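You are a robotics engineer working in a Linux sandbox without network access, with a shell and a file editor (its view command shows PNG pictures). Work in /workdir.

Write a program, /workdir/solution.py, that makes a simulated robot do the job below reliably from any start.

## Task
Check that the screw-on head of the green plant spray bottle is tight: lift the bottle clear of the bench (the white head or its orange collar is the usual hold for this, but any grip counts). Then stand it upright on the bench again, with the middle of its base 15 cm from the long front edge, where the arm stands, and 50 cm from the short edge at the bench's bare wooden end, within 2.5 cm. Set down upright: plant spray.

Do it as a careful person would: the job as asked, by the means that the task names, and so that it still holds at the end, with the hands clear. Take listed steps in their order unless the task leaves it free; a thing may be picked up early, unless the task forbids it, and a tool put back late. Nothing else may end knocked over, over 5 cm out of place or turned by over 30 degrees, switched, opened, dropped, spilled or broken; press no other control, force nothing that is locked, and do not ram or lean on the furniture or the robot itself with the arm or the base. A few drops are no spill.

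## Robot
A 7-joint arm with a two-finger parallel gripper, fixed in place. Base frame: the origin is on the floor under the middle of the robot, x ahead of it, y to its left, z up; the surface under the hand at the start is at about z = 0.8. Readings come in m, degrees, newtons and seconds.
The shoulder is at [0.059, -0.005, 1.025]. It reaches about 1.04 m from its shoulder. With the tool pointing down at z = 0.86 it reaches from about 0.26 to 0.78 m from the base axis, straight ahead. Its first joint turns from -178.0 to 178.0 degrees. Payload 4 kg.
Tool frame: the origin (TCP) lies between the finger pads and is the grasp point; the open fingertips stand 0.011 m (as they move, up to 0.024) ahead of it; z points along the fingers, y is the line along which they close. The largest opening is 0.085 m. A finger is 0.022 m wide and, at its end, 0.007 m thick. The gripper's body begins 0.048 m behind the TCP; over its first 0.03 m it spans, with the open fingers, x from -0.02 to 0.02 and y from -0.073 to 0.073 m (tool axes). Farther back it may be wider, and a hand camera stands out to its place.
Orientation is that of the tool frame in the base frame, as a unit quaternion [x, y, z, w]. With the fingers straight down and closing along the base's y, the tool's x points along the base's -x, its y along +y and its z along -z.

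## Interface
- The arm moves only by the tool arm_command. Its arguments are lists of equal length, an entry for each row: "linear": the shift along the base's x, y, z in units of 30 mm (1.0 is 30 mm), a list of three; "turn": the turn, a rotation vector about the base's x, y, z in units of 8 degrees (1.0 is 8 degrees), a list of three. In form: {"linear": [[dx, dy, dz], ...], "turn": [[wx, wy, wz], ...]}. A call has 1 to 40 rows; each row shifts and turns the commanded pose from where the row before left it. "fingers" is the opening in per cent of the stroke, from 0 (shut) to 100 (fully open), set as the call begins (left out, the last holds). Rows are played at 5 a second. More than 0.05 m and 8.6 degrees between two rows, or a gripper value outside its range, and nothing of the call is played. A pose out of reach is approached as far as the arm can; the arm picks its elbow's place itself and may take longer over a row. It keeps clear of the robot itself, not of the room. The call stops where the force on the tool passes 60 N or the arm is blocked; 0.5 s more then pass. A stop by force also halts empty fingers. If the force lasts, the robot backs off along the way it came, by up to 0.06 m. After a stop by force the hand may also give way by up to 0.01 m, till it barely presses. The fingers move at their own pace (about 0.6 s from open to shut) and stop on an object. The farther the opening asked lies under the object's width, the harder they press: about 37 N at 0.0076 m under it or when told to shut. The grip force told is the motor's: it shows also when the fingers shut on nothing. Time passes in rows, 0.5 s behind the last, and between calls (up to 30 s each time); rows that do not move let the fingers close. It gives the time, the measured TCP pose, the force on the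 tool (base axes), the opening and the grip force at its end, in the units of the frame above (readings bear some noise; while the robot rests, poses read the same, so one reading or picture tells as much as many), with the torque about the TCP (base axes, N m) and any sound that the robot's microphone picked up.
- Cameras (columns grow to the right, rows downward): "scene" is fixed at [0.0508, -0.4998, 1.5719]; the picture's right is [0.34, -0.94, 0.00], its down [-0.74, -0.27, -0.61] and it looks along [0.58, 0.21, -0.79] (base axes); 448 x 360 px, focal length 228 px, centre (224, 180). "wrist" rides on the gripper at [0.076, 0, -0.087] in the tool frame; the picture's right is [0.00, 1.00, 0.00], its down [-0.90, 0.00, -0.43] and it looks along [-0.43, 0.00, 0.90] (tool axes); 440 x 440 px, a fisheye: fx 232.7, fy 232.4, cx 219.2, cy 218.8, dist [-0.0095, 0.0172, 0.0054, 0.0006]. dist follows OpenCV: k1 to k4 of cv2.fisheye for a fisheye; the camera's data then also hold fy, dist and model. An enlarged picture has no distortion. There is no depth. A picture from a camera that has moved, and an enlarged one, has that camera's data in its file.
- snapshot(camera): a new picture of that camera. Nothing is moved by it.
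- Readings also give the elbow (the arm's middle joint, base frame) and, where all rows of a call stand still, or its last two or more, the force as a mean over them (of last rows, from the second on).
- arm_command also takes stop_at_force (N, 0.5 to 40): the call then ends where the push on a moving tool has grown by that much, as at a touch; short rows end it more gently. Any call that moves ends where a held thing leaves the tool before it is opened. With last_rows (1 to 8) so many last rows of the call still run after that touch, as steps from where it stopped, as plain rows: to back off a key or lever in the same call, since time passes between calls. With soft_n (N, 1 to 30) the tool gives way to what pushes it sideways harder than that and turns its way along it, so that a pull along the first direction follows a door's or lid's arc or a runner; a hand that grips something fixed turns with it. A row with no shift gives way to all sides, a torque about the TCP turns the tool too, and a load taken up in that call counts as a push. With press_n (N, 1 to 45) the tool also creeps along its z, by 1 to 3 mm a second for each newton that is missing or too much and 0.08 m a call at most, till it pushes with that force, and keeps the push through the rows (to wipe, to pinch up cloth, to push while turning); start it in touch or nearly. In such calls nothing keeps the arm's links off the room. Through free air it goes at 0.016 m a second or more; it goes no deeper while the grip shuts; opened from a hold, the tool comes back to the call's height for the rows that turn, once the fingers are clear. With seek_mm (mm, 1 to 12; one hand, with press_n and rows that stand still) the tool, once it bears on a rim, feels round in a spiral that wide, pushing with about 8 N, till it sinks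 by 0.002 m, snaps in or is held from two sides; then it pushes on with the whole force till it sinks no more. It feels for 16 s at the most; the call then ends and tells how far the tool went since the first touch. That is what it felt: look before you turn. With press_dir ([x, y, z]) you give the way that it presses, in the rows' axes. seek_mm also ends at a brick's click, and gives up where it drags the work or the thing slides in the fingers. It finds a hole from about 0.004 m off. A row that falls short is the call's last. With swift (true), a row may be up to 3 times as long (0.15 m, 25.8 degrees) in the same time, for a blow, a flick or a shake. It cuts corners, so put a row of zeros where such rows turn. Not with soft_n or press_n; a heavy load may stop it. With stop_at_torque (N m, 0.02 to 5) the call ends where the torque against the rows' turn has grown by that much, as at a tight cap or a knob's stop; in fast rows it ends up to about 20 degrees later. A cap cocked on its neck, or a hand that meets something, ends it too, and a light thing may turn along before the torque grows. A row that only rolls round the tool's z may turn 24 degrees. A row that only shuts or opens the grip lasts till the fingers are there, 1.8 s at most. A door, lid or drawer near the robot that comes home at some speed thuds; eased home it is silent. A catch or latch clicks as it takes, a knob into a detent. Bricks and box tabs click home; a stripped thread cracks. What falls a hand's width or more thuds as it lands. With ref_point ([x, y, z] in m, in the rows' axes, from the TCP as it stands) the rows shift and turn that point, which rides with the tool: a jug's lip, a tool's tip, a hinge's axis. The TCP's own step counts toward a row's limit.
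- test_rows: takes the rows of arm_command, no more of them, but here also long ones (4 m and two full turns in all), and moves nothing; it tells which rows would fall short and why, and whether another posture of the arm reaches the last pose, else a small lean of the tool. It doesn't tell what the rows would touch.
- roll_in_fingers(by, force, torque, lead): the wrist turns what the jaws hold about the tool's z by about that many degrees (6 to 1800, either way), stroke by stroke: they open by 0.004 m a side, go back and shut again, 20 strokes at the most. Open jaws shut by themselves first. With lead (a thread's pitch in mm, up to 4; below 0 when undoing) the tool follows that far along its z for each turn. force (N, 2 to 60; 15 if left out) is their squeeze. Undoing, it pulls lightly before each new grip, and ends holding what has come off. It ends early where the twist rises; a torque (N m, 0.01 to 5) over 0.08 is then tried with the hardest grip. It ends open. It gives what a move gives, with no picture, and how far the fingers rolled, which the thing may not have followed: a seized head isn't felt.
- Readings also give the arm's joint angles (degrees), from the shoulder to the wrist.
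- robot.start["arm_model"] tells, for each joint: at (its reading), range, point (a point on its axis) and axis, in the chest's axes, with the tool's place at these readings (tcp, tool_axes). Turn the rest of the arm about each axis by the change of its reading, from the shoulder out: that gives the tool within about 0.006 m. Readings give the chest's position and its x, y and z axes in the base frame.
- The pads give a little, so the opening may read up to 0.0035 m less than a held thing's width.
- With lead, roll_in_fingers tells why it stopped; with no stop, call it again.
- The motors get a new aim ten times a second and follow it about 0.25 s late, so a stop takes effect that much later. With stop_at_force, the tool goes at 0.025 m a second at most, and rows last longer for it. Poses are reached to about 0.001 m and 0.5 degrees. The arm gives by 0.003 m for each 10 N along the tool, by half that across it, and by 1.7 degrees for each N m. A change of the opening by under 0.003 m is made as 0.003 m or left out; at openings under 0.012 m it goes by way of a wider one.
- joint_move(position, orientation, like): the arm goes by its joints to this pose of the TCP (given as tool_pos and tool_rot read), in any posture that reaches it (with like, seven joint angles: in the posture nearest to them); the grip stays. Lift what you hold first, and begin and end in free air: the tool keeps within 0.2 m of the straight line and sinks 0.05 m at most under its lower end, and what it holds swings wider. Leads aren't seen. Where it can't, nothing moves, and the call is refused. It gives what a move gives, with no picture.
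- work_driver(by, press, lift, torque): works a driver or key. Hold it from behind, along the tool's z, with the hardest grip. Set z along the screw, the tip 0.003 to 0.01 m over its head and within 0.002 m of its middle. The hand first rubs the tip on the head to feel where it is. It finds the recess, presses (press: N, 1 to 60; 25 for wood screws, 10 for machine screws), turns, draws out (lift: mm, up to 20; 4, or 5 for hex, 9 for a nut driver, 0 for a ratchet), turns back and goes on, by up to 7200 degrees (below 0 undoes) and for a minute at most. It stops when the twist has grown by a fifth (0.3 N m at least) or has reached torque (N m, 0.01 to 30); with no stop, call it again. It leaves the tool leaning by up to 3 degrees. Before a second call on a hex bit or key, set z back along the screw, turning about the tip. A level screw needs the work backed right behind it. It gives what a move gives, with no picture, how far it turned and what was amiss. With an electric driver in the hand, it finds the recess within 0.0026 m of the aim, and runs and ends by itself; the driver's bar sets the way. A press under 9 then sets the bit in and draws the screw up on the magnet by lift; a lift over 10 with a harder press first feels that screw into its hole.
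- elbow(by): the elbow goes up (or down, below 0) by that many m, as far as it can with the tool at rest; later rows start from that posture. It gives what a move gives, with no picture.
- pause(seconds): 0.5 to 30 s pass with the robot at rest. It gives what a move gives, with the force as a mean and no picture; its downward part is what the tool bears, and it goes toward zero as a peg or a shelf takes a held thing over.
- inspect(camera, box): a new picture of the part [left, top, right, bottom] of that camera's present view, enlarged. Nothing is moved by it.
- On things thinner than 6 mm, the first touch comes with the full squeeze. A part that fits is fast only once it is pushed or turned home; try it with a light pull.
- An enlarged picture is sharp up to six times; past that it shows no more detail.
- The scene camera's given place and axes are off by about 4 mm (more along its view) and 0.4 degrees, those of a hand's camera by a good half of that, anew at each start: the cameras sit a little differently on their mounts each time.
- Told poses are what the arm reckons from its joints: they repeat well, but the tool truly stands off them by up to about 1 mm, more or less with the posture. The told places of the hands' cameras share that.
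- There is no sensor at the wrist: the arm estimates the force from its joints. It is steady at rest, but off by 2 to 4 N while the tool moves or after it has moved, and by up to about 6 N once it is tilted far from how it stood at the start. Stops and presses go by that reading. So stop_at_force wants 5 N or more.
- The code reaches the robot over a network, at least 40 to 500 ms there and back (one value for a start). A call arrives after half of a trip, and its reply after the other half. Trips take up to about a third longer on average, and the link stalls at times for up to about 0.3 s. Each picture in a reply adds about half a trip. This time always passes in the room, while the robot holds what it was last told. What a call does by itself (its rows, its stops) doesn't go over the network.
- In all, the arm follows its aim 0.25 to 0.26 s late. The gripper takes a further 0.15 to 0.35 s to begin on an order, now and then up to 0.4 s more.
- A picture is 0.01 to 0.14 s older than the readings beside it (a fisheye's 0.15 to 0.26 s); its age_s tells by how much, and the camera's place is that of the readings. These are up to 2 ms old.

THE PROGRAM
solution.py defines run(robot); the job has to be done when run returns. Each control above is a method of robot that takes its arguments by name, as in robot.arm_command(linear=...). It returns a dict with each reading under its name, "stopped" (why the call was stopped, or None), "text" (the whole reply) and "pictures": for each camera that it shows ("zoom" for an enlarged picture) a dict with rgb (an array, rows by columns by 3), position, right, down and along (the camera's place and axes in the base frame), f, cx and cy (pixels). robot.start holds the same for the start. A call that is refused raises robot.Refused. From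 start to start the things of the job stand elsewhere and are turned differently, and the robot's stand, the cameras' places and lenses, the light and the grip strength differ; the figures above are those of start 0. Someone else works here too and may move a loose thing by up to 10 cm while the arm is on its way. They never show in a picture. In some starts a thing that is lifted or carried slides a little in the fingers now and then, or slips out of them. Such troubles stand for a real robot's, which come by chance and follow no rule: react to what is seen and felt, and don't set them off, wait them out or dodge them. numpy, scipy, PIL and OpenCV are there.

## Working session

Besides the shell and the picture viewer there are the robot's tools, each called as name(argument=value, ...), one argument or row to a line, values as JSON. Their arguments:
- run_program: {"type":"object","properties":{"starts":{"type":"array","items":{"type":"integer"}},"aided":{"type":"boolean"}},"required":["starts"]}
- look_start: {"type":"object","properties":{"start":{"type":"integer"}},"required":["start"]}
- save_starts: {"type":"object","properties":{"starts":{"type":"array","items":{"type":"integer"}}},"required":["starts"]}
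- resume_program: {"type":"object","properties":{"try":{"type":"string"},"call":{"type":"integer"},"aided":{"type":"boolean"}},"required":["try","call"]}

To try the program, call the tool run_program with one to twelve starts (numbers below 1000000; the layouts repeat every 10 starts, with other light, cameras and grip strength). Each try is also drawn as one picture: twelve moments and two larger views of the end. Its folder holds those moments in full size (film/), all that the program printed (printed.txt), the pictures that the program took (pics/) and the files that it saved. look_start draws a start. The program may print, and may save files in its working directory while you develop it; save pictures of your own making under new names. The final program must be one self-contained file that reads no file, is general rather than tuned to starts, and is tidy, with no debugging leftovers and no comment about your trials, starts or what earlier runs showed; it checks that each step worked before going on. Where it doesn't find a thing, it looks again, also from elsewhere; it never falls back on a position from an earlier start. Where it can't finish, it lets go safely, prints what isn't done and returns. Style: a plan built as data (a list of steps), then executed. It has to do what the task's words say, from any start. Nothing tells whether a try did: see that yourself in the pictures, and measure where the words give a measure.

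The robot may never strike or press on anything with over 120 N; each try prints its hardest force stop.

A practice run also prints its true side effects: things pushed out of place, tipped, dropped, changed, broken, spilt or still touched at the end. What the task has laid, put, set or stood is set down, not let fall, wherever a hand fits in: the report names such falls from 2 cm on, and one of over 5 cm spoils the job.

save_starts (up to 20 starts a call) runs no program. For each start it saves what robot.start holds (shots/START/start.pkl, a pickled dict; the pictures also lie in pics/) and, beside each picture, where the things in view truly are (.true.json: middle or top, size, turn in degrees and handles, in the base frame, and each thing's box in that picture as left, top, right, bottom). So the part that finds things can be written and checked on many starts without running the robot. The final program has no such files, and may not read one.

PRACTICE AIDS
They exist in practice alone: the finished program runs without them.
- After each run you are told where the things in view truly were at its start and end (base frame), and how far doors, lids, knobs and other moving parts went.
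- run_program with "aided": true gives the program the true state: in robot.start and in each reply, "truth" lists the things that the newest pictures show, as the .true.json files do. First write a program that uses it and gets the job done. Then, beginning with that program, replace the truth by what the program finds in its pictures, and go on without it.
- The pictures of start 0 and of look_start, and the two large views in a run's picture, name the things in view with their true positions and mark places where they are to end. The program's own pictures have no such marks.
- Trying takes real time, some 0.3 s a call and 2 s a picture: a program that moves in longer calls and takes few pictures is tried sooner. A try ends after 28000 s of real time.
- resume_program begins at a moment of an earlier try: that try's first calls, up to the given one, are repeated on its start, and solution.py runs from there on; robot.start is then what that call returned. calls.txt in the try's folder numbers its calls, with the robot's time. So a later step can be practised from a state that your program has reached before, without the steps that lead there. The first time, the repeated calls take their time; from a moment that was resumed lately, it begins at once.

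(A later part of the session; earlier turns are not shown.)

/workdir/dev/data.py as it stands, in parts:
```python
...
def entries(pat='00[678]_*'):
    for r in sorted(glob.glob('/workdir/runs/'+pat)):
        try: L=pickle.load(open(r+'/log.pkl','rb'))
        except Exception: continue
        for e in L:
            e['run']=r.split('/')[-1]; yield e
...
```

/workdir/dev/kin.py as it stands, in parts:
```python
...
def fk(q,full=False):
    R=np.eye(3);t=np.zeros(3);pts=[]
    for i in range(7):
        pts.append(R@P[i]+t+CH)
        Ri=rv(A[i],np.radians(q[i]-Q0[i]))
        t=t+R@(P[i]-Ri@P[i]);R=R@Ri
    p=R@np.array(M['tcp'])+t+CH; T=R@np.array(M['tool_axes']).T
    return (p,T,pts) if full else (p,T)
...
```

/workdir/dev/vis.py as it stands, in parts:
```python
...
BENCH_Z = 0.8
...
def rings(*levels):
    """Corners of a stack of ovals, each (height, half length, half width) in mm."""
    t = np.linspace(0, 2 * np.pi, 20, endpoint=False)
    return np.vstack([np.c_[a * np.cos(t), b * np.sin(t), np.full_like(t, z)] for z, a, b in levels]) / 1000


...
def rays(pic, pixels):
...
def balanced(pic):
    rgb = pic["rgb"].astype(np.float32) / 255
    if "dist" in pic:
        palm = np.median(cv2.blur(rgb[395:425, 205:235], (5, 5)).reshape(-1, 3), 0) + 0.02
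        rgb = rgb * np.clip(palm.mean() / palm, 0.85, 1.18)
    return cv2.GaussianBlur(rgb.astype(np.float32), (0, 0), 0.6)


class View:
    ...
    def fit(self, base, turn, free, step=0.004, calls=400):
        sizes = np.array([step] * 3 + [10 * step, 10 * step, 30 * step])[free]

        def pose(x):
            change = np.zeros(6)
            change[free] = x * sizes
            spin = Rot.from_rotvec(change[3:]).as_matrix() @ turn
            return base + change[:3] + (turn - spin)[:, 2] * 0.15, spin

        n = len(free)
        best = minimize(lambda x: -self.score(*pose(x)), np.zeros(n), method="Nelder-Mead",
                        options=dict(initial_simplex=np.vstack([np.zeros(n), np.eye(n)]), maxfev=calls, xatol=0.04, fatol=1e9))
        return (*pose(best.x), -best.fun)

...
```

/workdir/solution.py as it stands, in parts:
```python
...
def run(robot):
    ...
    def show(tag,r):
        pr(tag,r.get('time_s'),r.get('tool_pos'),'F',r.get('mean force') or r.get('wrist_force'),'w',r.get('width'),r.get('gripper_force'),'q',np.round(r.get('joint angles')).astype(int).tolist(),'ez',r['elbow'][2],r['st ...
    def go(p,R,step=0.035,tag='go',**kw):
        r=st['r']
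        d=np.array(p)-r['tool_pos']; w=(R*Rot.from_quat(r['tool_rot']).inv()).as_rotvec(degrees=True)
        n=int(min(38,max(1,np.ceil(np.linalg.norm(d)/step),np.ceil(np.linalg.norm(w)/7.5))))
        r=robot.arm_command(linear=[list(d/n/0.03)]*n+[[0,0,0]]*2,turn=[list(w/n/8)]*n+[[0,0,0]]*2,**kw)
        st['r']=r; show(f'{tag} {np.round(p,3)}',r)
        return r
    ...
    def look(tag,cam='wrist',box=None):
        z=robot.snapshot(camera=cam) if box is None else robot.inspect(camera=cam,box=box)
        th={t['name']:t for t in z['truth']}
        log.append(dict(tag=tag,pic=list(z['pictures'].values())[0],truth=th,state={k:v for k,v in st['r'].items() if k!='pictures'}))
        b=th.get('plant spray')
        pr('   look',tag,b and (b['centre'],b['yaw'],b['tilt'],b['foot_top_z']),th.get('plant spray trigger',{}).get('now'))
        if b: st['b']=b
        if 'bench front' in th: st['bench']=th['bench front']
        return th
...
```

```bash
cd /workdir; cat >> dev/vis.py <<'EOF'


def on_level(pic, pixels, height):
    ray = rays(pic, pixels)
    return (pic["position"] + ray * (height - pic["position"][2]) / np.minimum(ray[..., 2:], -1e-3))[..., :2]


def bare_wood(pic):
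    rgb = balanced(pic)
    hue, sat, val = cv2.split(cv2.cvtColor(rgb, cv2.COLOR_RGB2HSV))
    warm = (hue > 8) & (hue < 65) & (rgb[..., 0] > 0.985 * rgb[..., 1]) & (sat > 0.16) & (sat < 0.62)
    if warm.sum() < 500: return None
    level = np.percentile(val[warm], 70)
    mask = ((warm & (val > 0.62 * level)) | (pic["rgb"][..., 0] > 245)).astype(np.uint8)
    mask = cv2.morphologyEx(mask, cv2.MORPH_OPEN, np.ones((3, 3), np.uint8))
    _, labels, stats, _ = cv2.connectedComponentsWithStats(mask)
    return (labels == 1 + np.argmax(stats[1:, 4])).astype(np.uint8)


def unit(degrees):
    return np.array([np.cos(np.radians(degrees)), np.sin(np.radians(degrees))])


def straight_edge(points, inward, lengths, headings):
    best = (0, None, None)
    for heading in headings:
        normal = unit(heading)
        facing = inward @ normal > 0.8
        if not facing.any(): continue
        depth = points @ normal
        bins = np.round(depth[facing] / 0.003).astype(int)
        votes = np.convolve(np.bincount(bins - bins.min() + 1, lengths[facing]), [1, 1, 1], "full")[1:]
        if votes.max() > best[0]:
            best = votes.max(), normal, facing & (np.abs(depth - (votes.argmax() + bins.min() - 1) * 0.003) < 0.006)
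    length, normal, on = best
    if length < 0.25: return None
    middle = points[on].mean(0)
    fitted = np.linalg.svd(points[on] - middle, full_matrices=False)[2][1]
    return fitted * np.sign(fitted @ normal), points[on]


def bench_corner(pic, wood):
    outline = max(cv2.findContours(wood, cv2.RETR_EXTERNAL, cv2.CHAIN_APPROX_NONE)[0], key=len)[:, 0].astype(float)
    points = on_level(pic, outline, BENCH_Z)
    chord = np.roll(points, -4, 0) - np.roll(points, 4, 0)
    span = np.maximum(np.linalg.norm(chord, axis=1), 1e-6)
    inward = np.c_[-chord[:, 1], chord[:, 0]] / span[:, None]
    near = np.linalg.norm(points - pic["position"][:2], axis=1) < 0.9
    points, inward, lengths = points[near], inward[near], span[near] / 8
    front = straight_edge(points, inward, lengths, np.arange(-30, 30, 0.5))
    if front is None: return None
    heading = np.degrees(np.arctan2(front[0][1], front[0][0]))
    end = straight_edge(points, inward, lengths, heading - 90 + np.arange(-3, 3.1, 0.5))
    if end is None: return None
    axes = np.array([front[0], end[0]])
    offsets = np.array([np.mean(front[1] @ front[0]), np.mean(end[1] @ end[0])])
    corner = np.linalg.solve(axes, offsets)
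    gap = max(np.linalg.norm(edge[1] - corner, axis=1).min() for edge in (front, end))
    return np.linalg.solve(axes, offsets + [0.15, 0.5]), heading, np.degrees(np.arcsin(front[0] @ end[0])), gap, len(front[1]), len(end[1])
EOF
cat > dev/ev2.py <<'EOF'
import sys,time;sys.path.insert(0,'/workdir/dev')
from vis import *;from data import *
G={0:(.57,.3),1:(.62,.25),2:(.57,.25),3:(.57,.25),4:(.62,.2),5:(.67,.25),6:(.67,.25),7:(.62,.3),8:(.62,.25),9:(.62,.25)}
ims=[]
for e in entries('00[67]_*'):
    if e['tag']!='corner': continue
    p=e['pic'];w=bare_wood(p);r=bench_corner(p,w);s=int(e['run'].split('start')[1])
    print(e['run'],r and (np.round((r[0]-G[s%10])*1000,1),np.round(r[1:],3)))
    im=p['rgb'][:,:,::-1].copy();im[cv2.morphologyEx(w,cv2.MORPH_GRADIENT,np.ones((2,2),np.uint8))>0]=(255,0,255);ims.append(cv2.resize(im,(380,380)))
cv2.imwrite('mine/a.png',np.vstack([np.hstack(ims[i:i+5]) for i in range(0,15,5)]))
EOF
python3 dev/ev2.py
```

```text
006_start0 (array([ 0.4, -1.9]), array([ 5.10e-02, -1.05e-01,  9.00e-03,  2.34e+02,  2.20e+02]))
006_start2 (array([-1.9,  0.7]), array([-2.00e-01, -8.20e-02,  7.00e-03,  2.28e+02,  2.28e+02]))
006_start6 (array([-3.5,  2.7]), array([-1.96e-01, -1.58e-01,  8.00e-03,  2.36e+02,  2.00e+02]))
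007_start1 (array([-3.8,  6.4]), array([ 1.58e-01, -1.10e-02,  6.00e-03,  2.44e+02,  2.11e+02]))
007_start10 (array([0.9, 2.3]), array([ 1.65e-01, -2.56e-01,  9.00e-03,  2.35e+02,  2.20e+02]))
007_start12 (array([-4. ,  1.1]), array([-7.90e-02,  1.00e-03,  8.00e-03,  2.38e+02,  2.32e+02]))
007_start13 (array([1.5, 3.1]), array([ 4.20e-02, -1.29e-01,  7.00e-03,  2.08e+02,  2.25e+02]))
007_start14 (array([1.4, 4.5]), array([7.70e-02, 1.70e-01, 6.00e-03, 2.16e+02, 2.13e+02]))
007_start15 (array([0.5, 3.6]), array([ 2.44e-01, -1.25e-01,  1.00e-02,  2.31e+02,  1.95e+02]))
007_start3 (array([0.2, 0.3]), array([ 2.26e-01, -2.90e-02,  6.00e-03,  2.24e+02,  2.26e+02]))
007_start4 (array([1.8, 1.8]), array([7.10e-02, 4.80e-02, 8.00e-03, 2.18e+02, 2.15e+02]))
007_start5 (array([-0.4,  0.2]), array([ 1.28e-01, -2.00e-01,  8.00e-03,  2.36e+02,  1.96e+02]))
007_start7 (array([0. , 0.2]), array([2.19e-01, 1.83e-01, 8.00e-03, 2.45e+02, 2.08e+02]))
007_start8 (array([-2.9,  2. ]), array([ 4.30e-02, -1.76e-01,  7.00e-03,  2.40e+02,  2.12e+02]))
007_start9 (array([-3. , -4.7]), array([-3.20e-01,  2.62e-01,  3.00e-03,  2.33e+02,  2.13e+02]))
```

View /workdir/mine/a.png

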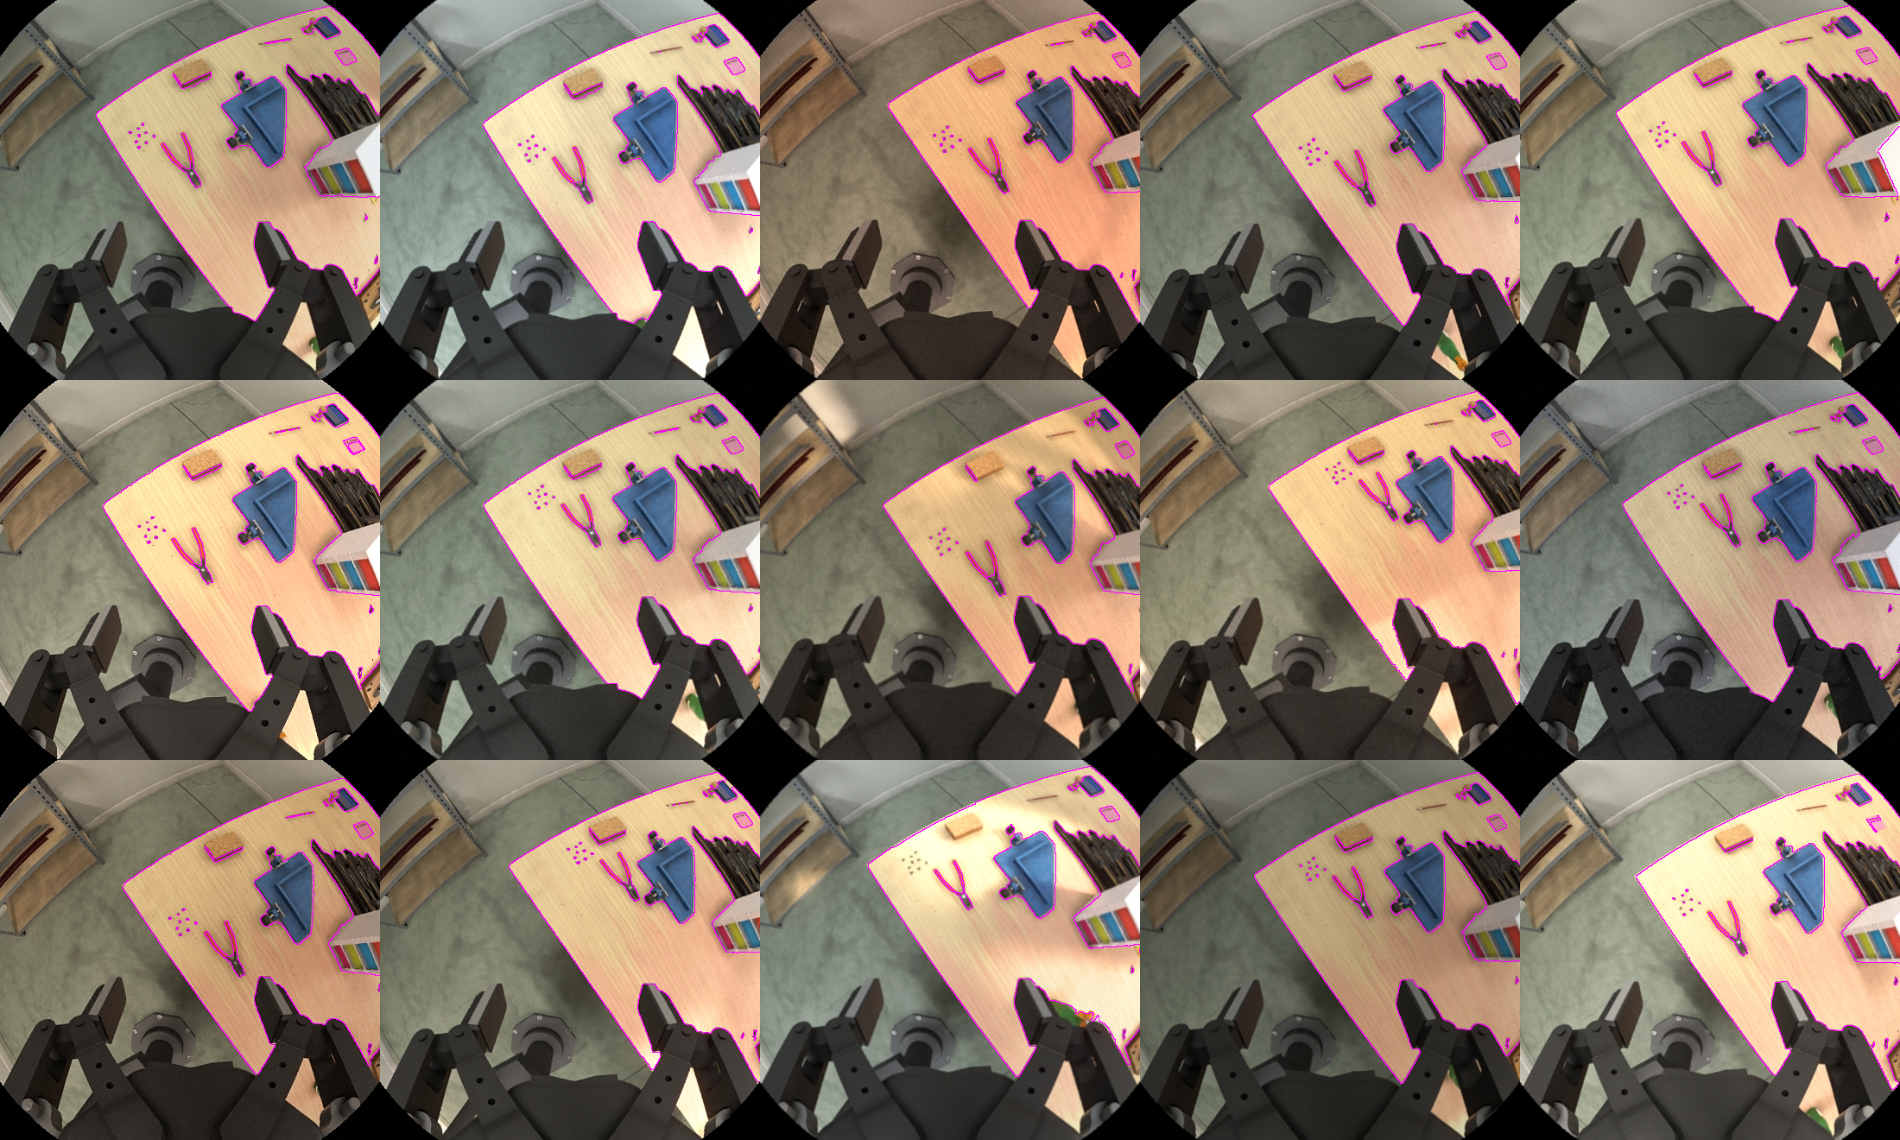

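```bash
cd /workdir; cat > dev/main.py <<'EOF'
"""Lift the green plant spray bottle and stand it at a measured place on the bench.

The hand camera measures the bench's corner and fits a model of the bottle to its pictures.
The level hand takes the neck right under the orange collar, so that the collar comes to
rest on the fingers if the bottle slides. PLAN, at the end of the file, lists the steps.
"""
from collections import namedtuple

import cv2
import numpy as np
from scipy.optimize import minimize
from scipy.spatial.transform import Rotation as Rot

# The job. Lengths are in m and angles in degrees, unless said otherwise.
BENCH_Z = 0.8
FROM_FRONT, FROM_END = 0.15, 0.50
TOLERANCE = 0.025
LIFT, CARRY = 0.07, 0.03

# The hold.
NECK_HEIGHT = 0.151
NECK_WIDTHS = (0.023, 0.031)
STAND_OFF = 0.12
FREE_Z = 1.16

# The arm.
SHOULDER = np.array([0.06, 0.0, 1.025])
UPPER_ARM, FOREARM, HAND = 0.421, 0.314, 0.310
STROKE = 0.085
WRIST_DOWN, WRIST_LEVEL = 1, -1

# Where the hand looks from: place of the TCP, heading, and pitch up from straight down.
CORNER_VIEWS = [((0.55, 0.27, 1.22), 75, 32), ((0.50, 0.38, 1.25), 55, 28), ((0.42, 0.50, 1.20), 50, 35),
                ((0.50, 0.10, 1.28), 60, 40)]
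BOTTLE_VIEWS = [((0.36, -0.10, 1.24), 0, 42), ((0.45, 0.15, 1.25), -30, 38), ((0.40, -0.35, 1.24), -20, 38),
                ((0.45, -0.15, 1.25), 45, 38), ((0.55, -0.10, 1.25), 0, 35)]
GATE = ((0.56, -0.22, 1.20), 15, 75)

UP = np.array([0.0, 0.0, 1.0])


class Trouble(Exception):
    """A step did not work out."""


# ---------------------------------------------------------------- geometry

def wrap(angle):
    return (angle + 180) % 360 - 180


def unit(heading):
    return np.array([np.cos(np.radians(heading)), np.sin(np.radians(heading)), 0.0])


def heading_of(vector):
    return np.degrees(np.arctan2(vector[1], vector[0]))


def ramp(value, zero, one):
    return np.clip((value - zero) / (one - zero), 0, 1)


def hand(heading, pitch=90):
    """The tool's orientation with its camera on top; pitch 0 points down and 90 is level."""
    return Rot.from_euler("ZYZ", [heading, 180 - pitch, 180], degrees=True)


def posture(position, turn, wrist):
    """Joint angles that reach a pose with the elbow up and the wrist bent the given way."""
    def angle(a, b, opposite):
        return np.degrees(np.arccos(np.clip((a * a + b * b - opposite * opposite) / (2 * a * b), -1, 1)))

    reach = position - HAND * turn.apply(UP) - SHOULDER
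    far = np.linalg.norm(reach)
    swing = heading_of(reach)
    lean = np.degrees(np.arccos(reach[2] / far)) - angle(UPPER_ARM, far, FOREARM)
    elbow = 180 - angle(UPPER_ARM, FOREARM, far)
    forearm = Rot.from_euler("ZY", [swing, lean + elbow], degrees=True)
    twist, bend, roll = (forearm.inv() * turn).as_euler("ZYZ", degrees=True)
    flip = 0 if wrist == WRIST_DOWN else 180
    return np.array([swing, lean, 0.0, elbow, wrap(flip - twist), wrist * bend, wrap(flip + 180 - roll)])


def slack(position, turn):
    """How far the tightest joint is from its useful range's end, with the hand about level."""
    _, lean, _, elbow, twist, bend, roll = np.abs(posture(position, turn, WRIST_LEVEL))
    return min(105 - lean, elbow - 8, 143 - elbow, 170 - twist, 116 - bend, bend - 10, 170 - roll)


# ---------------------------------------------------------------- cameras

def project(pic, points):
    """Pixels of base-frame points in a picture of the hand's fisheye."""
    x, y, z = np.array([pic["right"], pic["down"], pic["along"]]) @ (points - pic["position"]).T
    radius = np.maximum(np.hypot(x, y), 1e-9)
    angle = np.arctan2(radius, z)
    scale = angle * np.polyval([*pic["dist"][::-1], 1.0], angle * angle) / radius
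    return np.stack([pic["cx"] + pic["f"] * x * scale, pic["cy"] + pic["fy"] * y * scale], -1)


def on_level(pic, pixels, height):
    """Where the rays of these pixels meet the level plane at this height."""
    x, y = (pixels[..., 0] - pic["cx"]) / pic["f"], (pixels[..., 1] - pic["cy"]) / pic["fy"]
    radius = angle = np.maximum(np.hypot(x, y), 1e-9)
    for _ in range(6):
        angle = radius / np.polyval([*pic["dist"][::-1], 1.0], angle * angle)
    rays = np.stack([x * np.sin(angle) / radius, y * np.sin(angle) / radius, np.cos(angle)], -1)
    rays = rays @ np.array([pic["right"], pic["down"], pic["along"]])
    return (pic["position"] + rays * (height - pic["position"][2]) / np.minimum(rays[..., 2:], -1e-3))[..., :2]


def colours(pic):
    """Hue, saturation and value, with the colour cast taken out by the gripper's grey palm."""
    rgb = pic["rgb"].astype(np.float32) / 255
    palm = np.median(cv2.blur(rgb[395:425, 205:235], (5, 5)).reshape(-1, 3), 0) + 0.02
    rgb *= np.clip(palm.mean() / palm, 0.85, 1.18)
    return cv2.split(cv2.cvtColor(cv2.GaussianBlur(rgb, (0, 0), 0.6), cv2.COLOR_RGB2HSV))


# ---------------------------------------------------------------- seeing the bench

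def bare_wood(pic, darkest):
    """Mask of the bench's top: the largest light, warm area."""
    hue, sat, val = colours(pic)
    warm = (hue > 8) & (hue < 63) & (sat > 0.16) & (sat < 0.62)
    level = np.percentile(val[warm], 70) if warm.any() else 1.0
    mask = ((warm & (val > darkest * level)) | (pic["rgb"][..., 0] > 245)).astype(np.uint8)
    count, labels, stats, _ = cv2.connectedComponentsWithStats(cv2.morphologyEx(mask, cv2.MORPH_OPEN, np.ones((3, 3))))
    return (labels == 1 + np.argmax(stats[1:, cv2.CC_STAT_AREA])).astype(np.uint8) if count > 1 else None


def straight_edge(points, inward, lengths, headings):
    """The longest straight part of an outline that faces one of these ways: (normal, its points)."""
    longest, best = 0.25, None
    for heading in headings:
        normal = unit(heading)[:2]
        facing = inward @ normal > 0.8
        if facing.any():
            depth = points @ normal
            depth -= depth[facing].min()
            votes = np.convolve(np.bincount(np.round(depth[facing] / 0.003).astype(int), lengths[facing]), np.ones(3))
            if votes.max() > longest:
                longest, best = votes.max(), (normal, facing & (np.abs(depth - (votes.argmax() - 1) * 0.003) < 0.006))
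    if best is None:
        return None
    normal, edge = best[0], points[best[1]]
    fitted = np.linalg.svd(edge - edge.mean(0), full_matrices=False)[2][1]
    return fitted * np.sign(fitted @ normal), edge


def asked_place(pic, wood):
    """The asked place, measured from the front edge and the bare end; None without a square corner."""
    outline = max(cv2.findContours(wood, cv2.RETR_EXTERNAL, cv2.CHAIN_APPROX_NONE)[0], key=len)[:, 0]
    points = on_level(pic, outline, BENCH_Z)
    chords = np.roll(points, -4, 0) - np.roll(points, 4, 0)
    spans = np.maximum(np.linalg.norm(chords, axis=1), 1e-6)
    near = np.linalg.norm(points - pic["position"][:2], axis=1) < 1.0
    outline = points[near], (chords[:, ::-1] * [-1, 1] / spans[:, None])[near], spans[near] / 8
    front = straight_edge(*outline, np.arange(-30, 30, 0.5))
    end = front and straight_edge(*outline, heading_of(front[0]) - 90 + np.arange(-2, 2.1, 0.5))
    if end is None:
        return None
    normals = np.array([front[0], end[0]])
    offsets = np.array([np.mean(edge @ normal) for normal, edge in (front, end)])
    corner = np.linalg.solve(normals, offsets)
    gap = max(np.linalg.norm(edge - corner, axis=1).min() for _, edge in (front, end))
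    if gap > 0.04 or abs(front[0] @ end[0]) > np.sin(np.radians(1.5)):
        return None
    return np.append(np.linalg.solve(normals, offsets + [FROM_FRONT, FROM_END]), BENCH_Z)


def freest_spot(pic, wood, place):
    """The place itself, or a spot well within the tolerance that leaves more room to other things."""
    taken = on_level(pic, np.argwhere(wood == 0)[:, ::-1], BENCH_Z)
    spots = [place] + [place + far * unit(heading) for far in (0.006, 0.012) for heading in range(0, 360, 30)]
    return max(spots, key=lambda spot: min(np.linalg.norm(taken - spot[:2], axis=1).min(), 0.05))


# ---------------------------------------------------------------- seeing the bottle

def ovals(*levels):
    """Corners of a stack of ovals, each (height, half length, half width) in mm."""
    t = np.linspace(0, 2 * np.pi, 20, endpoint=False)
    return np.vstack([np.c_[a * np.cos(t), b * np.sin(t), np.full_like(t, z)] for z, a, b in levels]) / 1000


def slab(half_width, *outline):
    """Corners of a flat part with this outline of (forward, height) in mm."""
    return np.array([(x, y, z) for x, z in outline for y in (-half_width, half_width)]) / 1000


# The bottle as convex parts (colour, height of its layer, corners): x to the nozzle, z up from the base.
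GREEN, ORANGE, WHITE = 1, 2, 3
PARTS = [
    (GREEN, 0.060, ovals((0, 38, 24), (5, 40.5, 26), (78, 40.5, 26), (88, 38.5, 25), (100, 32.5, 22.5), (120, 22, 17.5))),
    (GREEN, 0.130, ovals((120, 22, 17.5), (139, 13.6, 13.6))),
    (GREEN, 0.152, ovals((139, 13.4, 13.4), (164, 13.4, 13.4))),
    (ORANGE, 0.173, ovals((164, 16.2, 16.2), (182, 16.2, 16.2))),
    (ORANGE, 0.173, slab(5, (37.5, 158), (44, 158), (46.5, 176), (39, 177))),
    (ORANGE, 0.189, ovals((182, 10.6, 10.6), (195, 10.6, 10.6))),
    (ORANGE, 0.189, slab(5, (39, 177), (46.5, 176), (40, 203), (31, 201))),
    (WHITE, 0.189, slab(11, (-40, 188), (-37, 183), (-32, 182), (-17, 194), (-38, 194))),
    (WHITE, 0.210, slab(11, (-38, 194), (10, 195), (43, 205), (43, 225), (-22, 222), (-31, 216))),
    (ORANGE, 0.210, slab(8, (43.5, 207), (57, 207), (57, 223), (43.5, 223))),
]
CORNERS = np.vstack([corners for _, _, corners in PARTS])
PART_STARTS = np.cumsum([len(corners) for _, _, corners in PARTS])[:-1]
PART_PLACES = np.array([(corners[:, 0].mean(), layer) for _, layer, corners in PARTS])

# What a fit may change, of shifts along and turns about the base frame's x, y and z.
ON_BENCH, UPRIGHT, ANY_POSE = [0, 1, 5], [0, 1, 2, 5], [0, 1, 2, 3, 4, 5]


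class Bottle(namedtuple("Bottle", "neck turn")):
    """A pose of the bottle: the middle of its neck and its orientation."""

    @property
    def base(self):
        return self.neck - NECK_HEIGHT * self.turn.apply(UP)

    @property
    def nozzle(self):
        return heading_of(self.turn.apply([1, 0, 0]))

    @property
    def tilt(self):
        return np.degrees(np.arccos(np.clip(self.turn.apply(UP)[2], -1, 1)))


class View:
    """A picture of the hand camera, as evidence for and against the bottle's colours."""

    def __init__(self, pic):
        self.pic = pic
        hue, sat, val = colours(pic)
        green = ramp(hue, 42, 62) * ramp(hue, 175, 155) * ramp(sat, 0.18, 0.34) * ramp(val, 0.9, 0.75) * ramp(val, 0.05, 0.1)
        green = cv2.morphologyEx(green, cv2.MORPH_CLOSE, cv2.getStructuringElement(cv2.MORPH_ELLIPSE, (9, 9))) - 0.5
        orange = ramp(hue, 16, 23) * ramp(hue, 52, 44) * ramp(sat, 0.48, 0.68) * ramp(val, 0.12, 0.22) - 0.5
        # Dark grey low in the picture may be the gripper, which tells nothing of what it hides.
        unhidden = np.maximum(ramp(sat, 0.12, 0.24), ramp(val, 0.6, 0.8)) * ramp(val, 0.08, 0.14)
        unhidden[:245] = 1
        self.evidence = {GREEN: np.maximum(green * unhidden, green), ORANGE: 2 * orange * unhidden}

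    def covered(self, bottle):
        """For each colour, the evidence at the pixels where this pose would show it."""
        turn, base = bottle.turn.as_matrix(), bottle.base
        pixels = np.round(project(self.pic, CORNERS @ turn.T + base) * 16).astype(np.int32)
        parts = np.split(pixels, PART_STARTS)
        gaps = np.abs(PART_PLACES - ((self.pic["position"] - base) @ turn)[[0, 2]])
        drawn = np.zeros(self.pic["rgb"].shape[:2], np.uint8)
        for i in np.lexsort((-gaps[:, 0], -gaps[:, 1])):
            cv2.fillConvexPoly(drawn, cv2.convexHull(parts[i]), PARTS[i][0], shift=4)
        left, top, width, height = cv2.boundingRect(drawn)
        box = np.s_[top:top + height, left:left + width]
        return [values[box][drawn[box] == colour] for colour, values in self.evidence.items()]

    def score(self, bottle):
        return float(sum(values.sum() for values in self.covered(bottle)))

    def shows(self, bottle):
        """Whether both the green and the orange are mostly where this pose puts them."""
        green, orange = (values.clip(0).sum() / max(np.abs(values).sum(), 10) for values in self.covered(bottle))
        return green > 0.6 and orange > 0.35

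    def fit(self, bottle, free, step=0.004, calls=400):
        """The pose near this one that suits the picture best."""
        sizes = step * np.array([1, 1, 1, 10, 10, 30])

        def changed(by):
            change = np.zeros(6)
            change[free] = by * sizes[free]
            return Bottle(bottle.neck + change[:3], Rot.from_rotvec(change[3:]) * bottle.turn)

        simplex = np.vstack([np.zeros(len(free)), np.eye(len(free))])
        best = minimize(lambda by: -self.score(changed(by)), simplex[0], method="Nelder-Mead",
                        options={"initial_simplex": simplex, "maxfev": calls, "xatol": 0.04, "fatol": np.inf})
        return changed(best.x)

    def green_spots(self, height):
        """Places on a level plane of the green patches that have about the bottle's size."""
        _, _, stats, middles = cv2.connectedComponentsWithStats((self.evidence[GREEN] > 0.25).astype(np.uint8))
        spots = []
        for i in 1 + np.argsort(-stats[1:, cv2.CC_STAT_AREA]):
            spot = np.append(on_level(self.pic, middles[i], height), height)
            area = stats[i, cv2.CC_STAT_AREA] * (np.linalg.norm(spot - self.pic["position"]) / self.pic["f"]) ** 2
            if 0.0005 < area < 0.025 and np.linalg.norm(spot - SHOULDER) < 1.05:
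                spots.append(spot)
        return spots[:5]

    def standing_bottle(self):
        """The bottle standing anywhere on the bench, or None."""
        found = []
        for spot in self.green_spots(BENCH_Z + 0.07):
            neck = np.append(spot[:2], BENCH_Z + NECK_HEIGHT)
            rough = [self.fit(Bottle(neck, Rot.from_euler("z", nozzle, degrees=True)), ON_BENCH, 0.01, 40)
                     for nozzle in range(0, 360, 45)]
            found += [self.fit(bottle, ON_BENCH) for bottle in sorted(rough, key=self.score)[-3:]]
        return max(filter(self.shows, found), key=self.score, default=None)


# ---------------------------------------------------------------- moving

class Arm:
    """The robot's controls, with its last reading."""

    def __init__(self, robot):
        self.robot = robot
        self.state = robot.start

    @property
    def position(self):
        return np.array(self.state["tool_pos"])

    @property
    def turn(self):
        return Rot.from_quat(self.state["tool_rot"])

    @property
    def heading(self):
        return heading_of(self.turn.apply([0, 1, 0])) + 90

    def picture(self):
        return self.robot.snapshot(camera="wrist")["pictures"]["wrist"]

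    def fingers(self, opening):
        still = [[0, 0, 0]] * 5
        self.state = self.robot.arm_command(linear=still, turn=still, fingers=100 * opening / STROKE)
        return self.state["width"]

    def glide(self, position, turn=None, speed=0.18, **options):
        """Go straight towards a pose, easing in and out; tells whether the hand got there."""
        turn = self.turn if turn is None else turn
        shift = position - self.position
        spin = (turn * self.turn.inv()).as_rotvec(degrees=True)
        rows = int(np.ceil(np.pi / 2 * max(np.linalg.norm(shift) * 5 / speed, np.linalg.norm(spin) / 7.5, 1)))
        shares = np.append(np.diff(-np.cos(np.linspace(0, np.pi, rows + 1)) / 2), 0)[:, None]
        for part in np.array_split(shares, -(-len(shares) // 40)):
            self.state = self.robot.arm_command(linear=(part * shift / 0.03).tolist(), turn=(part * spin / 8).tolist(), **options)
            if self.state["stopped"]:
                return False
        return np.linalg.norm(position - self.position) < 0.005 and (turn * self.turn.inv()).magnitude() < 0.05

    def move(self, position, turn=None, **options):
        if not self.glide(position, turn, **options):
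            raise Trouble(f"the hand stopped short of {np.round(position, 3)}: {self.state['stopped'] or 'out of reach'}")

    def swing(self, position, turn, wrist):
        """Go by the joints, elbow up, through free air; tells whether the robot found a way."""
        try:
            self.state = self.robot.joint_move(position=list(position), orientation=turn.as_quat().tolist(),
                                               like=posture(position, turn, wrist).tolist())
        except self.robot.Refused:
            return False
        return np.linalg.norm(position - self.position) < 0.01

    def travel(self, position, heading, pitch, wrist):
        """Swing to a pose high over the bench, by way of the gate pose if need be."""
        goal = np.array(position), hand(heading, pitch), wrist
        gate = np.array(GATE[0]), hand(*GATE[1:]), WRIST_LEVEL
        return self.swing(*goal) or (self.swing(*gate) and self.swing(*goal))

    def rise(self):
        """Bring the hand up into free air, drawing it in where the arm is stretched."""
        for inward in (0.0, 0.08, 0.08):
            if self.position[2] > FREE_Z - 0.02:
                return
            self.glide(np.append(self.position[:2], FREE_Z) - inward * unit(heading_of(self.position)))
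        if self.position[2] < FREE_Z - 0.05:
            raise Trouble("the hand cannot rise")


def choose_heading(bottle):
    """A heading for the level hand that the arm reaches with ease and that spares the trigger."""
    def merit(heading):
        off = abs(wrap(bottle.nozzle - heading))
        back = bottle.neck - STAND_OFF * unit(heading)
        room = min(slack(back, hand(heading)), slack(bottle.neck, hand(heading)),
                   slack(bottle.neck + LIFT * UP, hand(heading)), slack(np.append(back[:2], FREE_Z), hand(heading, 70)))
        if off > 105 or room < 0:
            return -np.inf
        return min(room, 10) - np.interp(off, [35, 50, 65, 80], [0, 4, 4, 2]) - 0.02 * abs(abs(heading) - 55)

    heading = max(range(-80, 81, 5), key=merit)
    if merit(heading) == -np.inf:
        raise Trouble("the bottle's neck is out of reach")
    return heading


def choose_way(start, heading, goal):
    """Poses (place, heading) from here to over the goal, turning so that the arm is never cramped."""
    legs = max(1, int(np.ceil(np.linalg.norm(goal - start) / 0.15)))

    def way(last, haste, count):
        return [(start + (goal - start) * share, heading + (last - heading) * min(1, haste * share))
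                for share in np.linspace(0, 1, count + 1)[1:]]

    def merit(option):
        last = option[0]
        poses = way(*option, 10) + [(goal - CARRY * UP - STAND_OFF * unit(last), last)]
        return min(10, *(slack(place, hand(turn)) for place, turn in poses)) - 0.04 * abs(last - heading) - 0.01 * option[1]

    return way(*max(((last, haste) for last in (heading, *range(-80, 81, 10)) for haste in (1, 2, 4)), key=merit), legs)


# ---------------------------------------------------------------- the steps

class Job:
    """What is known of the job so far, and the steps that do it."""

    def __init__(self, robot):
        self.arm = Arm(robot)
        self.place = self.spot = None
        self.bottle = None
        self.opening = None
        self.held = None
        self.lifted = False

    def measure_place(self):
        self.arm.rise()
        for view in CORNER_VIEWS:
            if not self.arm.travel(*view, WRIST_DOWN):
                continue
            pic = self.arm.picture()
            for darkest in (0.62, 0.48, 0.75):
                wood = bare_wood(pic, darkest)
                self.place = None if wood is None else asked_place(pic, wood)
                if self.place is not None:
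                    self.spot = freest_spot(pic, wood, self.place)
                    return
        raise Trouble("the corner at the bench's bare end was not seen")

    def find_bottle(self):
        self.arm.rise()
        for view in BOTTLE_VIEWS:
            if self.arm.travel(*view, WRIST_DOWN):
                self.bottle = View(self.arm.picture()).standing_bottle()
                if self.bottle:
                    return
        raise Trouble("the bottle was not seen standing on the bench")

    def look_again(self):
        """Find the bottle afresh from where the hand is; tells how far it is from where it was."""
        view = View(self.arm.picture())
        seen = view.standing_bottle()
        if seen is None:
            raise Trouble("the bottle is no longer in sight")
        closer = view.fit(seen, UPRIGHT)
        seen = Bottle(np.append(closer.neck[:2], seen.neck[2]), closer.turn) if self.arm.position[2] < 1.0 else seen
        moved = max(np.linalg.norm(seen.neck - self.bottle.neck), 0.001 * abs(wrap(seen.nozzle - self.bottle.nozzle)))
        self.bottle = seen
        return moved

    def come_down(self):
        """Bring the level hand to the stand-off in front of the neck, watching the bottle on the way."""
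        for _ in range(4):
            heading = choose_heading(self.bottle)
            back = self.bottle.neck - STAND_OFF * unit(heading)
            self.arm.rise()
            if not self.arm.travel(np.append(back[:2], FREE_Z), heading, 70, WRIST_LEVEL):
                raise Trouble("the arm found no way to the bottle")
            if self.look_again() > 0.025:
                continue
            for height, pitch in ((0.11, 80), (0.0, 90)):
                self.arm.move(self.bottle.neck - STAND_OFF * unit(heading) + height * UP, hand(heading, pitch))
                if self.look_again() > 0.025:
                    break
            else:
                return
        raise Trouble("the bottle does not stay in one place")

    def take_hold(self):
        arm, heading = self.arm, self.arm.heading
        self.opening = 0.060 if abs(wrap(self.bottle.nozzle - heading)) < 42 else 0.043
        arm.fingers(self.opening)
        for _ in range(3):
            arm.move(self.bottle.neck - 0.055 * unit(heading), hand(heading), speed=0.1)
            moved = self.look_again()
            if moved > 0.02:
                raise Trouble("the bottle was moved")
            if moved < 0.004:
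                break
        arm.move(self.bottle.neck, hand(heading), speed=0.05)
        self.held = self.in_hand(self.bottle)
        if self.held is None or np.any(np.abs(self.held.neck[1:]) > [0.007, 0.011]):
            self.held = None
            raise Trouble("the neck is not between the fingers")
        if not NECK_WIDTHS[0] < arm.fingers(0) < NECK_WIDTHS[1]:
            self.held = None
            raise Trouble("the fingers did not shut on the neck")
        self.check_hold()

    def in_hand(self, guess):
        """The bottle's pose in the tool frame, from a new picture; None if it is not there."""
        view = View(self.arm.picture())
        seen = view.fit(view.fit(guess, UPRIGHT), ANY_POSE, 0.002)
        back = self.arm.turn.inv()
        return Bottle(back.apply(seen.neck - self.arm.position), back * seen.turn) if view.shows(seen) else None

    def carried(self):
        """The held bottle's pose in the base frame."""
        return Bottle(self.arm.position + self.arm.turn.apply(self.held.neck), self.arm.turn * self.held.turn)

    def check_hold(self):
        """Feel and see that the bottle is still in the fingers, and note how it sits there."""
        if self.arm.state["width"] < 0.008:
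            self.held = None
            raise Trouble("the bottle slipped out of the fingers")
        seen = self.in_hand(self.carried())
        if seen is None:
            raise Trouble("the bottle is not seen in the fingers")
        self.held = seen
        if seen.neck[2] > 0.013 or seen.neck[0] < -0.01 or self.carried().tilt > 8:
            raise Trouble("the bottle has slid in the fingers")

    def carry_to(self, position, turn=None, speed=0.1):
        arrived = self.arm.glide(position, turn, speed)
        self.check_hold()
        if not arrived:
            raise Trouble(f"the carrying hand stopped short: {self.arm.state['stopped'] or 'out of reach'}")

    def lift(self):
        self.carry_to(self.arm.position + (CARRY if self.lifted else LIFT) * UP, speed=0.06)
        if self.carried().base[2] < BENCH_Z + 0.015:
            raise Trouble("the bottle did not come clear of the bench")
        self.lifted = True

    def carry(self):
        height = BENCH_Z + NECK_HEIGHT + CARRY
        start = np.append(self.arm.position[:2], height)
        if self.arm.position[2] > height + 0.005:
            self.carry_to(start, speed=0.06)
        for place, heading in choose_way(start, self.arm.heading, np.append(self.spot[:2], height)):
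            self.carry_to(place, hand(heading))

    def lower(self):
        """Lower the held bottle straight down until the bench is felt under it."""
        arm = self.arm
        for _ in range(3):
            air = self.carried().neck[2] - NECK_HEIGHT - BENCH_Z
            if air > 0.014:
                arm.glide(arm.position - (air - 0.01) * UP, speed=0.025, stop_at_force=9)
                air = self.carried().neck[2] - NECK_HEIGHT - BENCH_Z
            rows = int(np.clip(air + 0.012, 0.006, 0.03) / 0.0015)
            arm.state = arm.robot.arm_command(linear=[[0, 0, -0.05]] * rows, turn=[[0, 0, 0]] * rows, stop_at_force=7)
            if arm.state["stopped"] and self.carried().neck[2] - NECK_HEIGHT < BENCH_Z + 0.006:
                return
        raise Trouble("the bench was not felt under the bottle")

    def set_down(self):
        bottle = self.carried()
        foot = bottle.base if bottle.tilt > 3 else bottle.neck
        self.carry_to(self.arm.position + np.append((self.spot - foot)[:2], 0), speed=0.05)
        self.lower()

    def let_go(self):
        """Open, drop the fingers clear of the collar and draw them straight back."""
        arm, heading = self.arm, self.arm.heading
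        if self.held:
            self.bottle, self.held = self.carried(), None
        arm.fingers(self.opening)
        if arm.position[2] > BENCH_Z + NECK_HEIGHT + 0.002:
            arm.glide(np.append(arm.position[:2], BENCH_Z + NECK_HEIGHT), speed=0.04, stop_at_force=10)
        start = arm.position
        arm.glide(start - STAND_OFF * unit(heading), speed=0.08)
        if np.linalg.norm(arm.position - start) < 0.05:
            raise Trouble("the hand could not draw back")
        self.opening = None

    def check_result(self):
        self.look_again()
        view = View(self.arm.picture())
        tilt = view.fit(self.bottle, ANY_POSE).tilt
        error = np.linalg.norm((self.bottle.base - self.place)[:2])
        if tilt > 5 or np.linalg.norm((self.bottle.base - self.spot)[:2]) > 0.012 or error > 0.7 * TOLERANCE:
            raise Trouble(f"the bottle stands {1000 * error:.0f} mm from its place, tilted by {tilt:.0f} degrees")
        print(f"Done: the bottle was lifted and stands upright {1000 * error:.0f} mm from its measured place.")

    def make_safe(self):
        """Put down what is held and get the fingers away from the bottle."""
        for action in ([self.lower] if self.held else []) + ([self.let_go] if self.opening else []):
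            try:
                action()
            except (Trouble, self.arm.robot.Refused) as trouble:
                print(f"While letting go: {trouble}.")


Step = namedtuple("Step", "name action retry_from")
PLAN = [
    Step("measure the place", Job.measure_place, "measure the place"),
    Step("find the bottle", Job.find_bottle, "find the bottle"),
    Step("come down in front of it", Job.come_down, "find the bottle"),
    Step("take it under the collar", Job.take_hold, "find the bottle"),
    Step("lift it clear of the bench", Job.lift, "find the bottle"),
    Step("carry it to its place", Job.carry, "find the bottle"),
    Step("set it down", Job.set_down, "find the bottle"),
    Step("let go", Job.let_go, "find the bottle"),
    Step("check how it stands", Job.check_result, "find the bottle"),
]
RETRIES = 6


def run(robot):
    job = Job(robot)
    names = [step.name for step in PLAN]
    index = troubles = 0
    while index < len(PLAN):
        step = PLAN[index]
        try:
            step.action(job)
            index += 1
        except (Trouble, robot.Refused) as trouble:
            print(f"Could not {step.name}: {trouble}.")
            job.make_safe()
            troubles += 1
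            if troubles > RETRIES:
                print("Not done: " + ", ".join(names[index:]) + ".")
                return
            index = names.index(step.retry_from)
EOF
cat > dev/wrap.py <<'EOF'


# ======== development logging (not part of the final program) ========
import pickle as _pk, time as _tm
_run = run
class _Spy:
    def __init__(s, robot):
        s.r = robot; s.start = robot.start; s.Refused = robot.Refused; s.log = []; s.out = open('out.txt', 'w'); s.state = robot.start; s.tag = ''; s.truth = {}
    def pr(s, *a): print(*a, file=s.out, flush=True)
    def __getattr__(s, name):
        def call(**kw):
            try: r = getattr(s.r, name)(**kw)
            except s.Refused as e:
                s.pr('REFUSED', name, e, np.round(kw.get('position', 0), 3)); raise
            if 'tool_pos' in r:
                s.state = r
                extra = {k: r[k] for k in r if k not in s.start and k not in ('mean force', "joints allow a turn about the tool's z of") and not k.startswith('stopped')}
                s.pr(name[:5], r['time_s'], r['tool_pos'], 'F', np.round(r.get('mean force') or r['wrist_force'], 1), 'w', r['width'], 'q', np.round(r['joint angles']).astype(int).tolist(), (r['stopped'] or '')[:90], extra or '')
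            else:
                th = {t['name']: t for t in r.get('truth', [])}; s.truth = th
                s.log.append(dict(tag=s.tag, pic=list(r['pictures'].values())[0], truth=th, state={k: v for k, v in s.state.items() if k != 'pictures'}))
                b = th.get('plant spray')
                s.pr('   look', len(s.log) - 1, b and (b['centre'], b['yaw'], b['tilt'], b['foot_top_z']), th.get('plant spray trigger', {}).get('now', ''))
            return r
        return call
def run(robot):
    spy = _Spy(robot)
    def err(b):
        t = spy.truth.get('plant spray')
        s = f'neck {np.round(b.neck,4)} noz {b.nozzle:.0f} tilt {b.tilt:.1f}'
        if t:
            n = np.array(t['centre']) - 0.008 * unit(t['yaw'] + 180) + UP * (NECK_HEIGHT - 0.1125)
            s += f' ERR {np.round((b.neck-n)*1000,1)} {wrap(b.nozzle-t["yaw"]-180):.0f}'
        return s
    def wrapstep(st):
        def act(job):
            spy.tag = st.name[:12]; spy.pr('==', st.name)
            try: st.action(job)
            except Trouble as e:
                spy.pr('TROUBLE', e); raise
            if st.name.startswith('measure'): spy.pr('PLACE', job.place.round(4), job.spot.round(4))
        return st._replace(action=act)
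    PLAN[:] = [wrapstep(s) for s in PLAN]
    la, ih = Job.look_again, Job.in_hand
    def look_again(j, *a, **k):
        m = la(j, *a, **k); spy.pr('      seen', err(j.bottle), 'MOVED' if m > 0.02 else '', round(m, 4)); return m
    def in_hand(j, *a, **k):
        h = ih(j, *a, **k)
        spy.pr('      held', h and (np.round(h.neck * 1000, 1).tolist(), err(Bottle(j.arm.position + j.arm.turn.apply(h.neck), j.arm.turn * h.turn)))); return h
    Job.look_again, Job.in_hand = look_again, in_hand
    try: _run(spy)
    finally: _pk.dump(spy.log, open('log.pkl', 'wb'))
EOF
cat dev/main.py dev/wrap.py > solution.py; python3 - <<'EOF'
import sys,time;sys.path.insert(0,'/workdir/dev')
from main import *
import kin
for v in CORNER_VIEWS+BOTTLE_VIEWS:
    q=posture(np.array(v[0]),hand(*v[1:]),1);p,T=kin.fk(q);print(v,q.round(),(p-v[0]).round(3),round(np.degrees((Rot.from_matrix(T)*hand(*v[1:]).inv()).magnitude()),1))
print(posture(np.array(GATE[0]),hand(*GATE[1:]),-1).round())
for x in (0.40,0.47,0.55,0.63,0.71,0.81):
    row=''
    for y in (-0.55,-0.45,-0.37,-0.25,-0.1,0.08,0.25):
        b=Bottle(np.array([x,y,0.951]),Rot.from_euler('z',90,degrees=True))
        try:
            h=choose_heading(b);s=''
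            for g in ((0.57,0.25),(0.67,0.3)):
                w=choose_way(np.array([x,y,0.981]),h,np.array([*g,0.981]));s+=f'>{w[-1][1]:.0f}({min(slack(p,hand(t)) for p,t in w):.0f})'
            row+=f'{h}{s}'.ljust(22)
        except Trouble: row+='--'.ljust(22)
    print(x,row)
EOF
```

```text
((0.55, 0.27, 1.22), 75, 32) [ 14.  21.   0.  56. -28.  86.  59.] [-0.     0.001  0.   ] 0.0
((0.5, 0.38, 1.25), 55, 28) [36. 20.  0. 51. -9. 83. 18.] [-0.001  0.001  0.   ] 0.0
((0.42, 0.5, 1.2), 50, 35) [56. 17.  0. 68.  4. 60. -7.] [-0.001  0.001 -0.   ] 0.0
((0.5, 0.1, 1.28), 60, 40) [-12.   6.   0.  71. -38.  89.  68.] [0.    0.001 0.   ] 0.0
((0.36, -0.1, 1.24), 0, 42) [-47. -24.   0. 103. -31.  72.  49.] [0.001 0.001 0.   ] 0.0
((0.45, 0.15, 1.25), -30, 38) [ 48.   3.   0.  78.  37.  90. -75.] [-0.001  0.001 -0.   ] 0.0
((0.4, -0.35, 1.24), -20, 38) [-61.   2.   0.  81. -25.  68.  44.] [0.001 0.    0.   ] 0.0
((0.45, -0.15, 1.25), 45, 38) [-48.  10.   0.  70. -39. 100.  86.] [0.001 0.    0.   ] 0.0
((0.55, -0.1, 1.25), 0, 35) [-18.   3.   0.  77. -11.  67.  19.] [0.    0.001 0.   ] 0.0
[-55.  13.   0. 107.  94. -65. -64.]
0.4 -15>60(14)>50(21)     -15>60(19)>50(22)     -10>60(18)>50(13)     15>60(17)>50(12)      40>60(11)>50(10)      70>70(17)>70(18)      -15>-15(19)>-15(27)   
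0.47 -15>60(14)>50(22)     -15>60(19)>50(24)     10>60(19)>50(10)      10>60(19)>50(14)      50>60(15)>50(17)      60>60(13)>60(21)      75>75(29)>75(30)      
0.55 -15>60(12)>-40(9)     -15>60(19)>50(25)     -10>60(19)>50(23)     10>60(19)>50(11)      55>60(19)>55(27)      55>60(18)>55(23)      60>60(19)>60(38)      
0.63 -15>-40(10)>-30(13)   -15>-40(11)>-30(11)   -15>-40(11)>-30(12)   45>60(19)>45(25)      55>60(19)>55(28)      55>60(19)>55(31)      55>60(19)>55(34)      
0.71 -15>-30(11)>-15(15)   -15>-30(12)>-15(14)   -15>-30(12)>-15(15)   45>60(19)>45(27)      55>60(19)>55(31)      55>60(19)>55(34)      55>60(19)>55(34)      
0.81 -15>-20(10)>-15(22)   -15>-15(11)>-15(24)   -15>-15(12)>-15(24)   10>-10(12)>0(21)      55>60(19)>55(34)      55>60(19)>55(34)      55>60(19)>55(34)      
```

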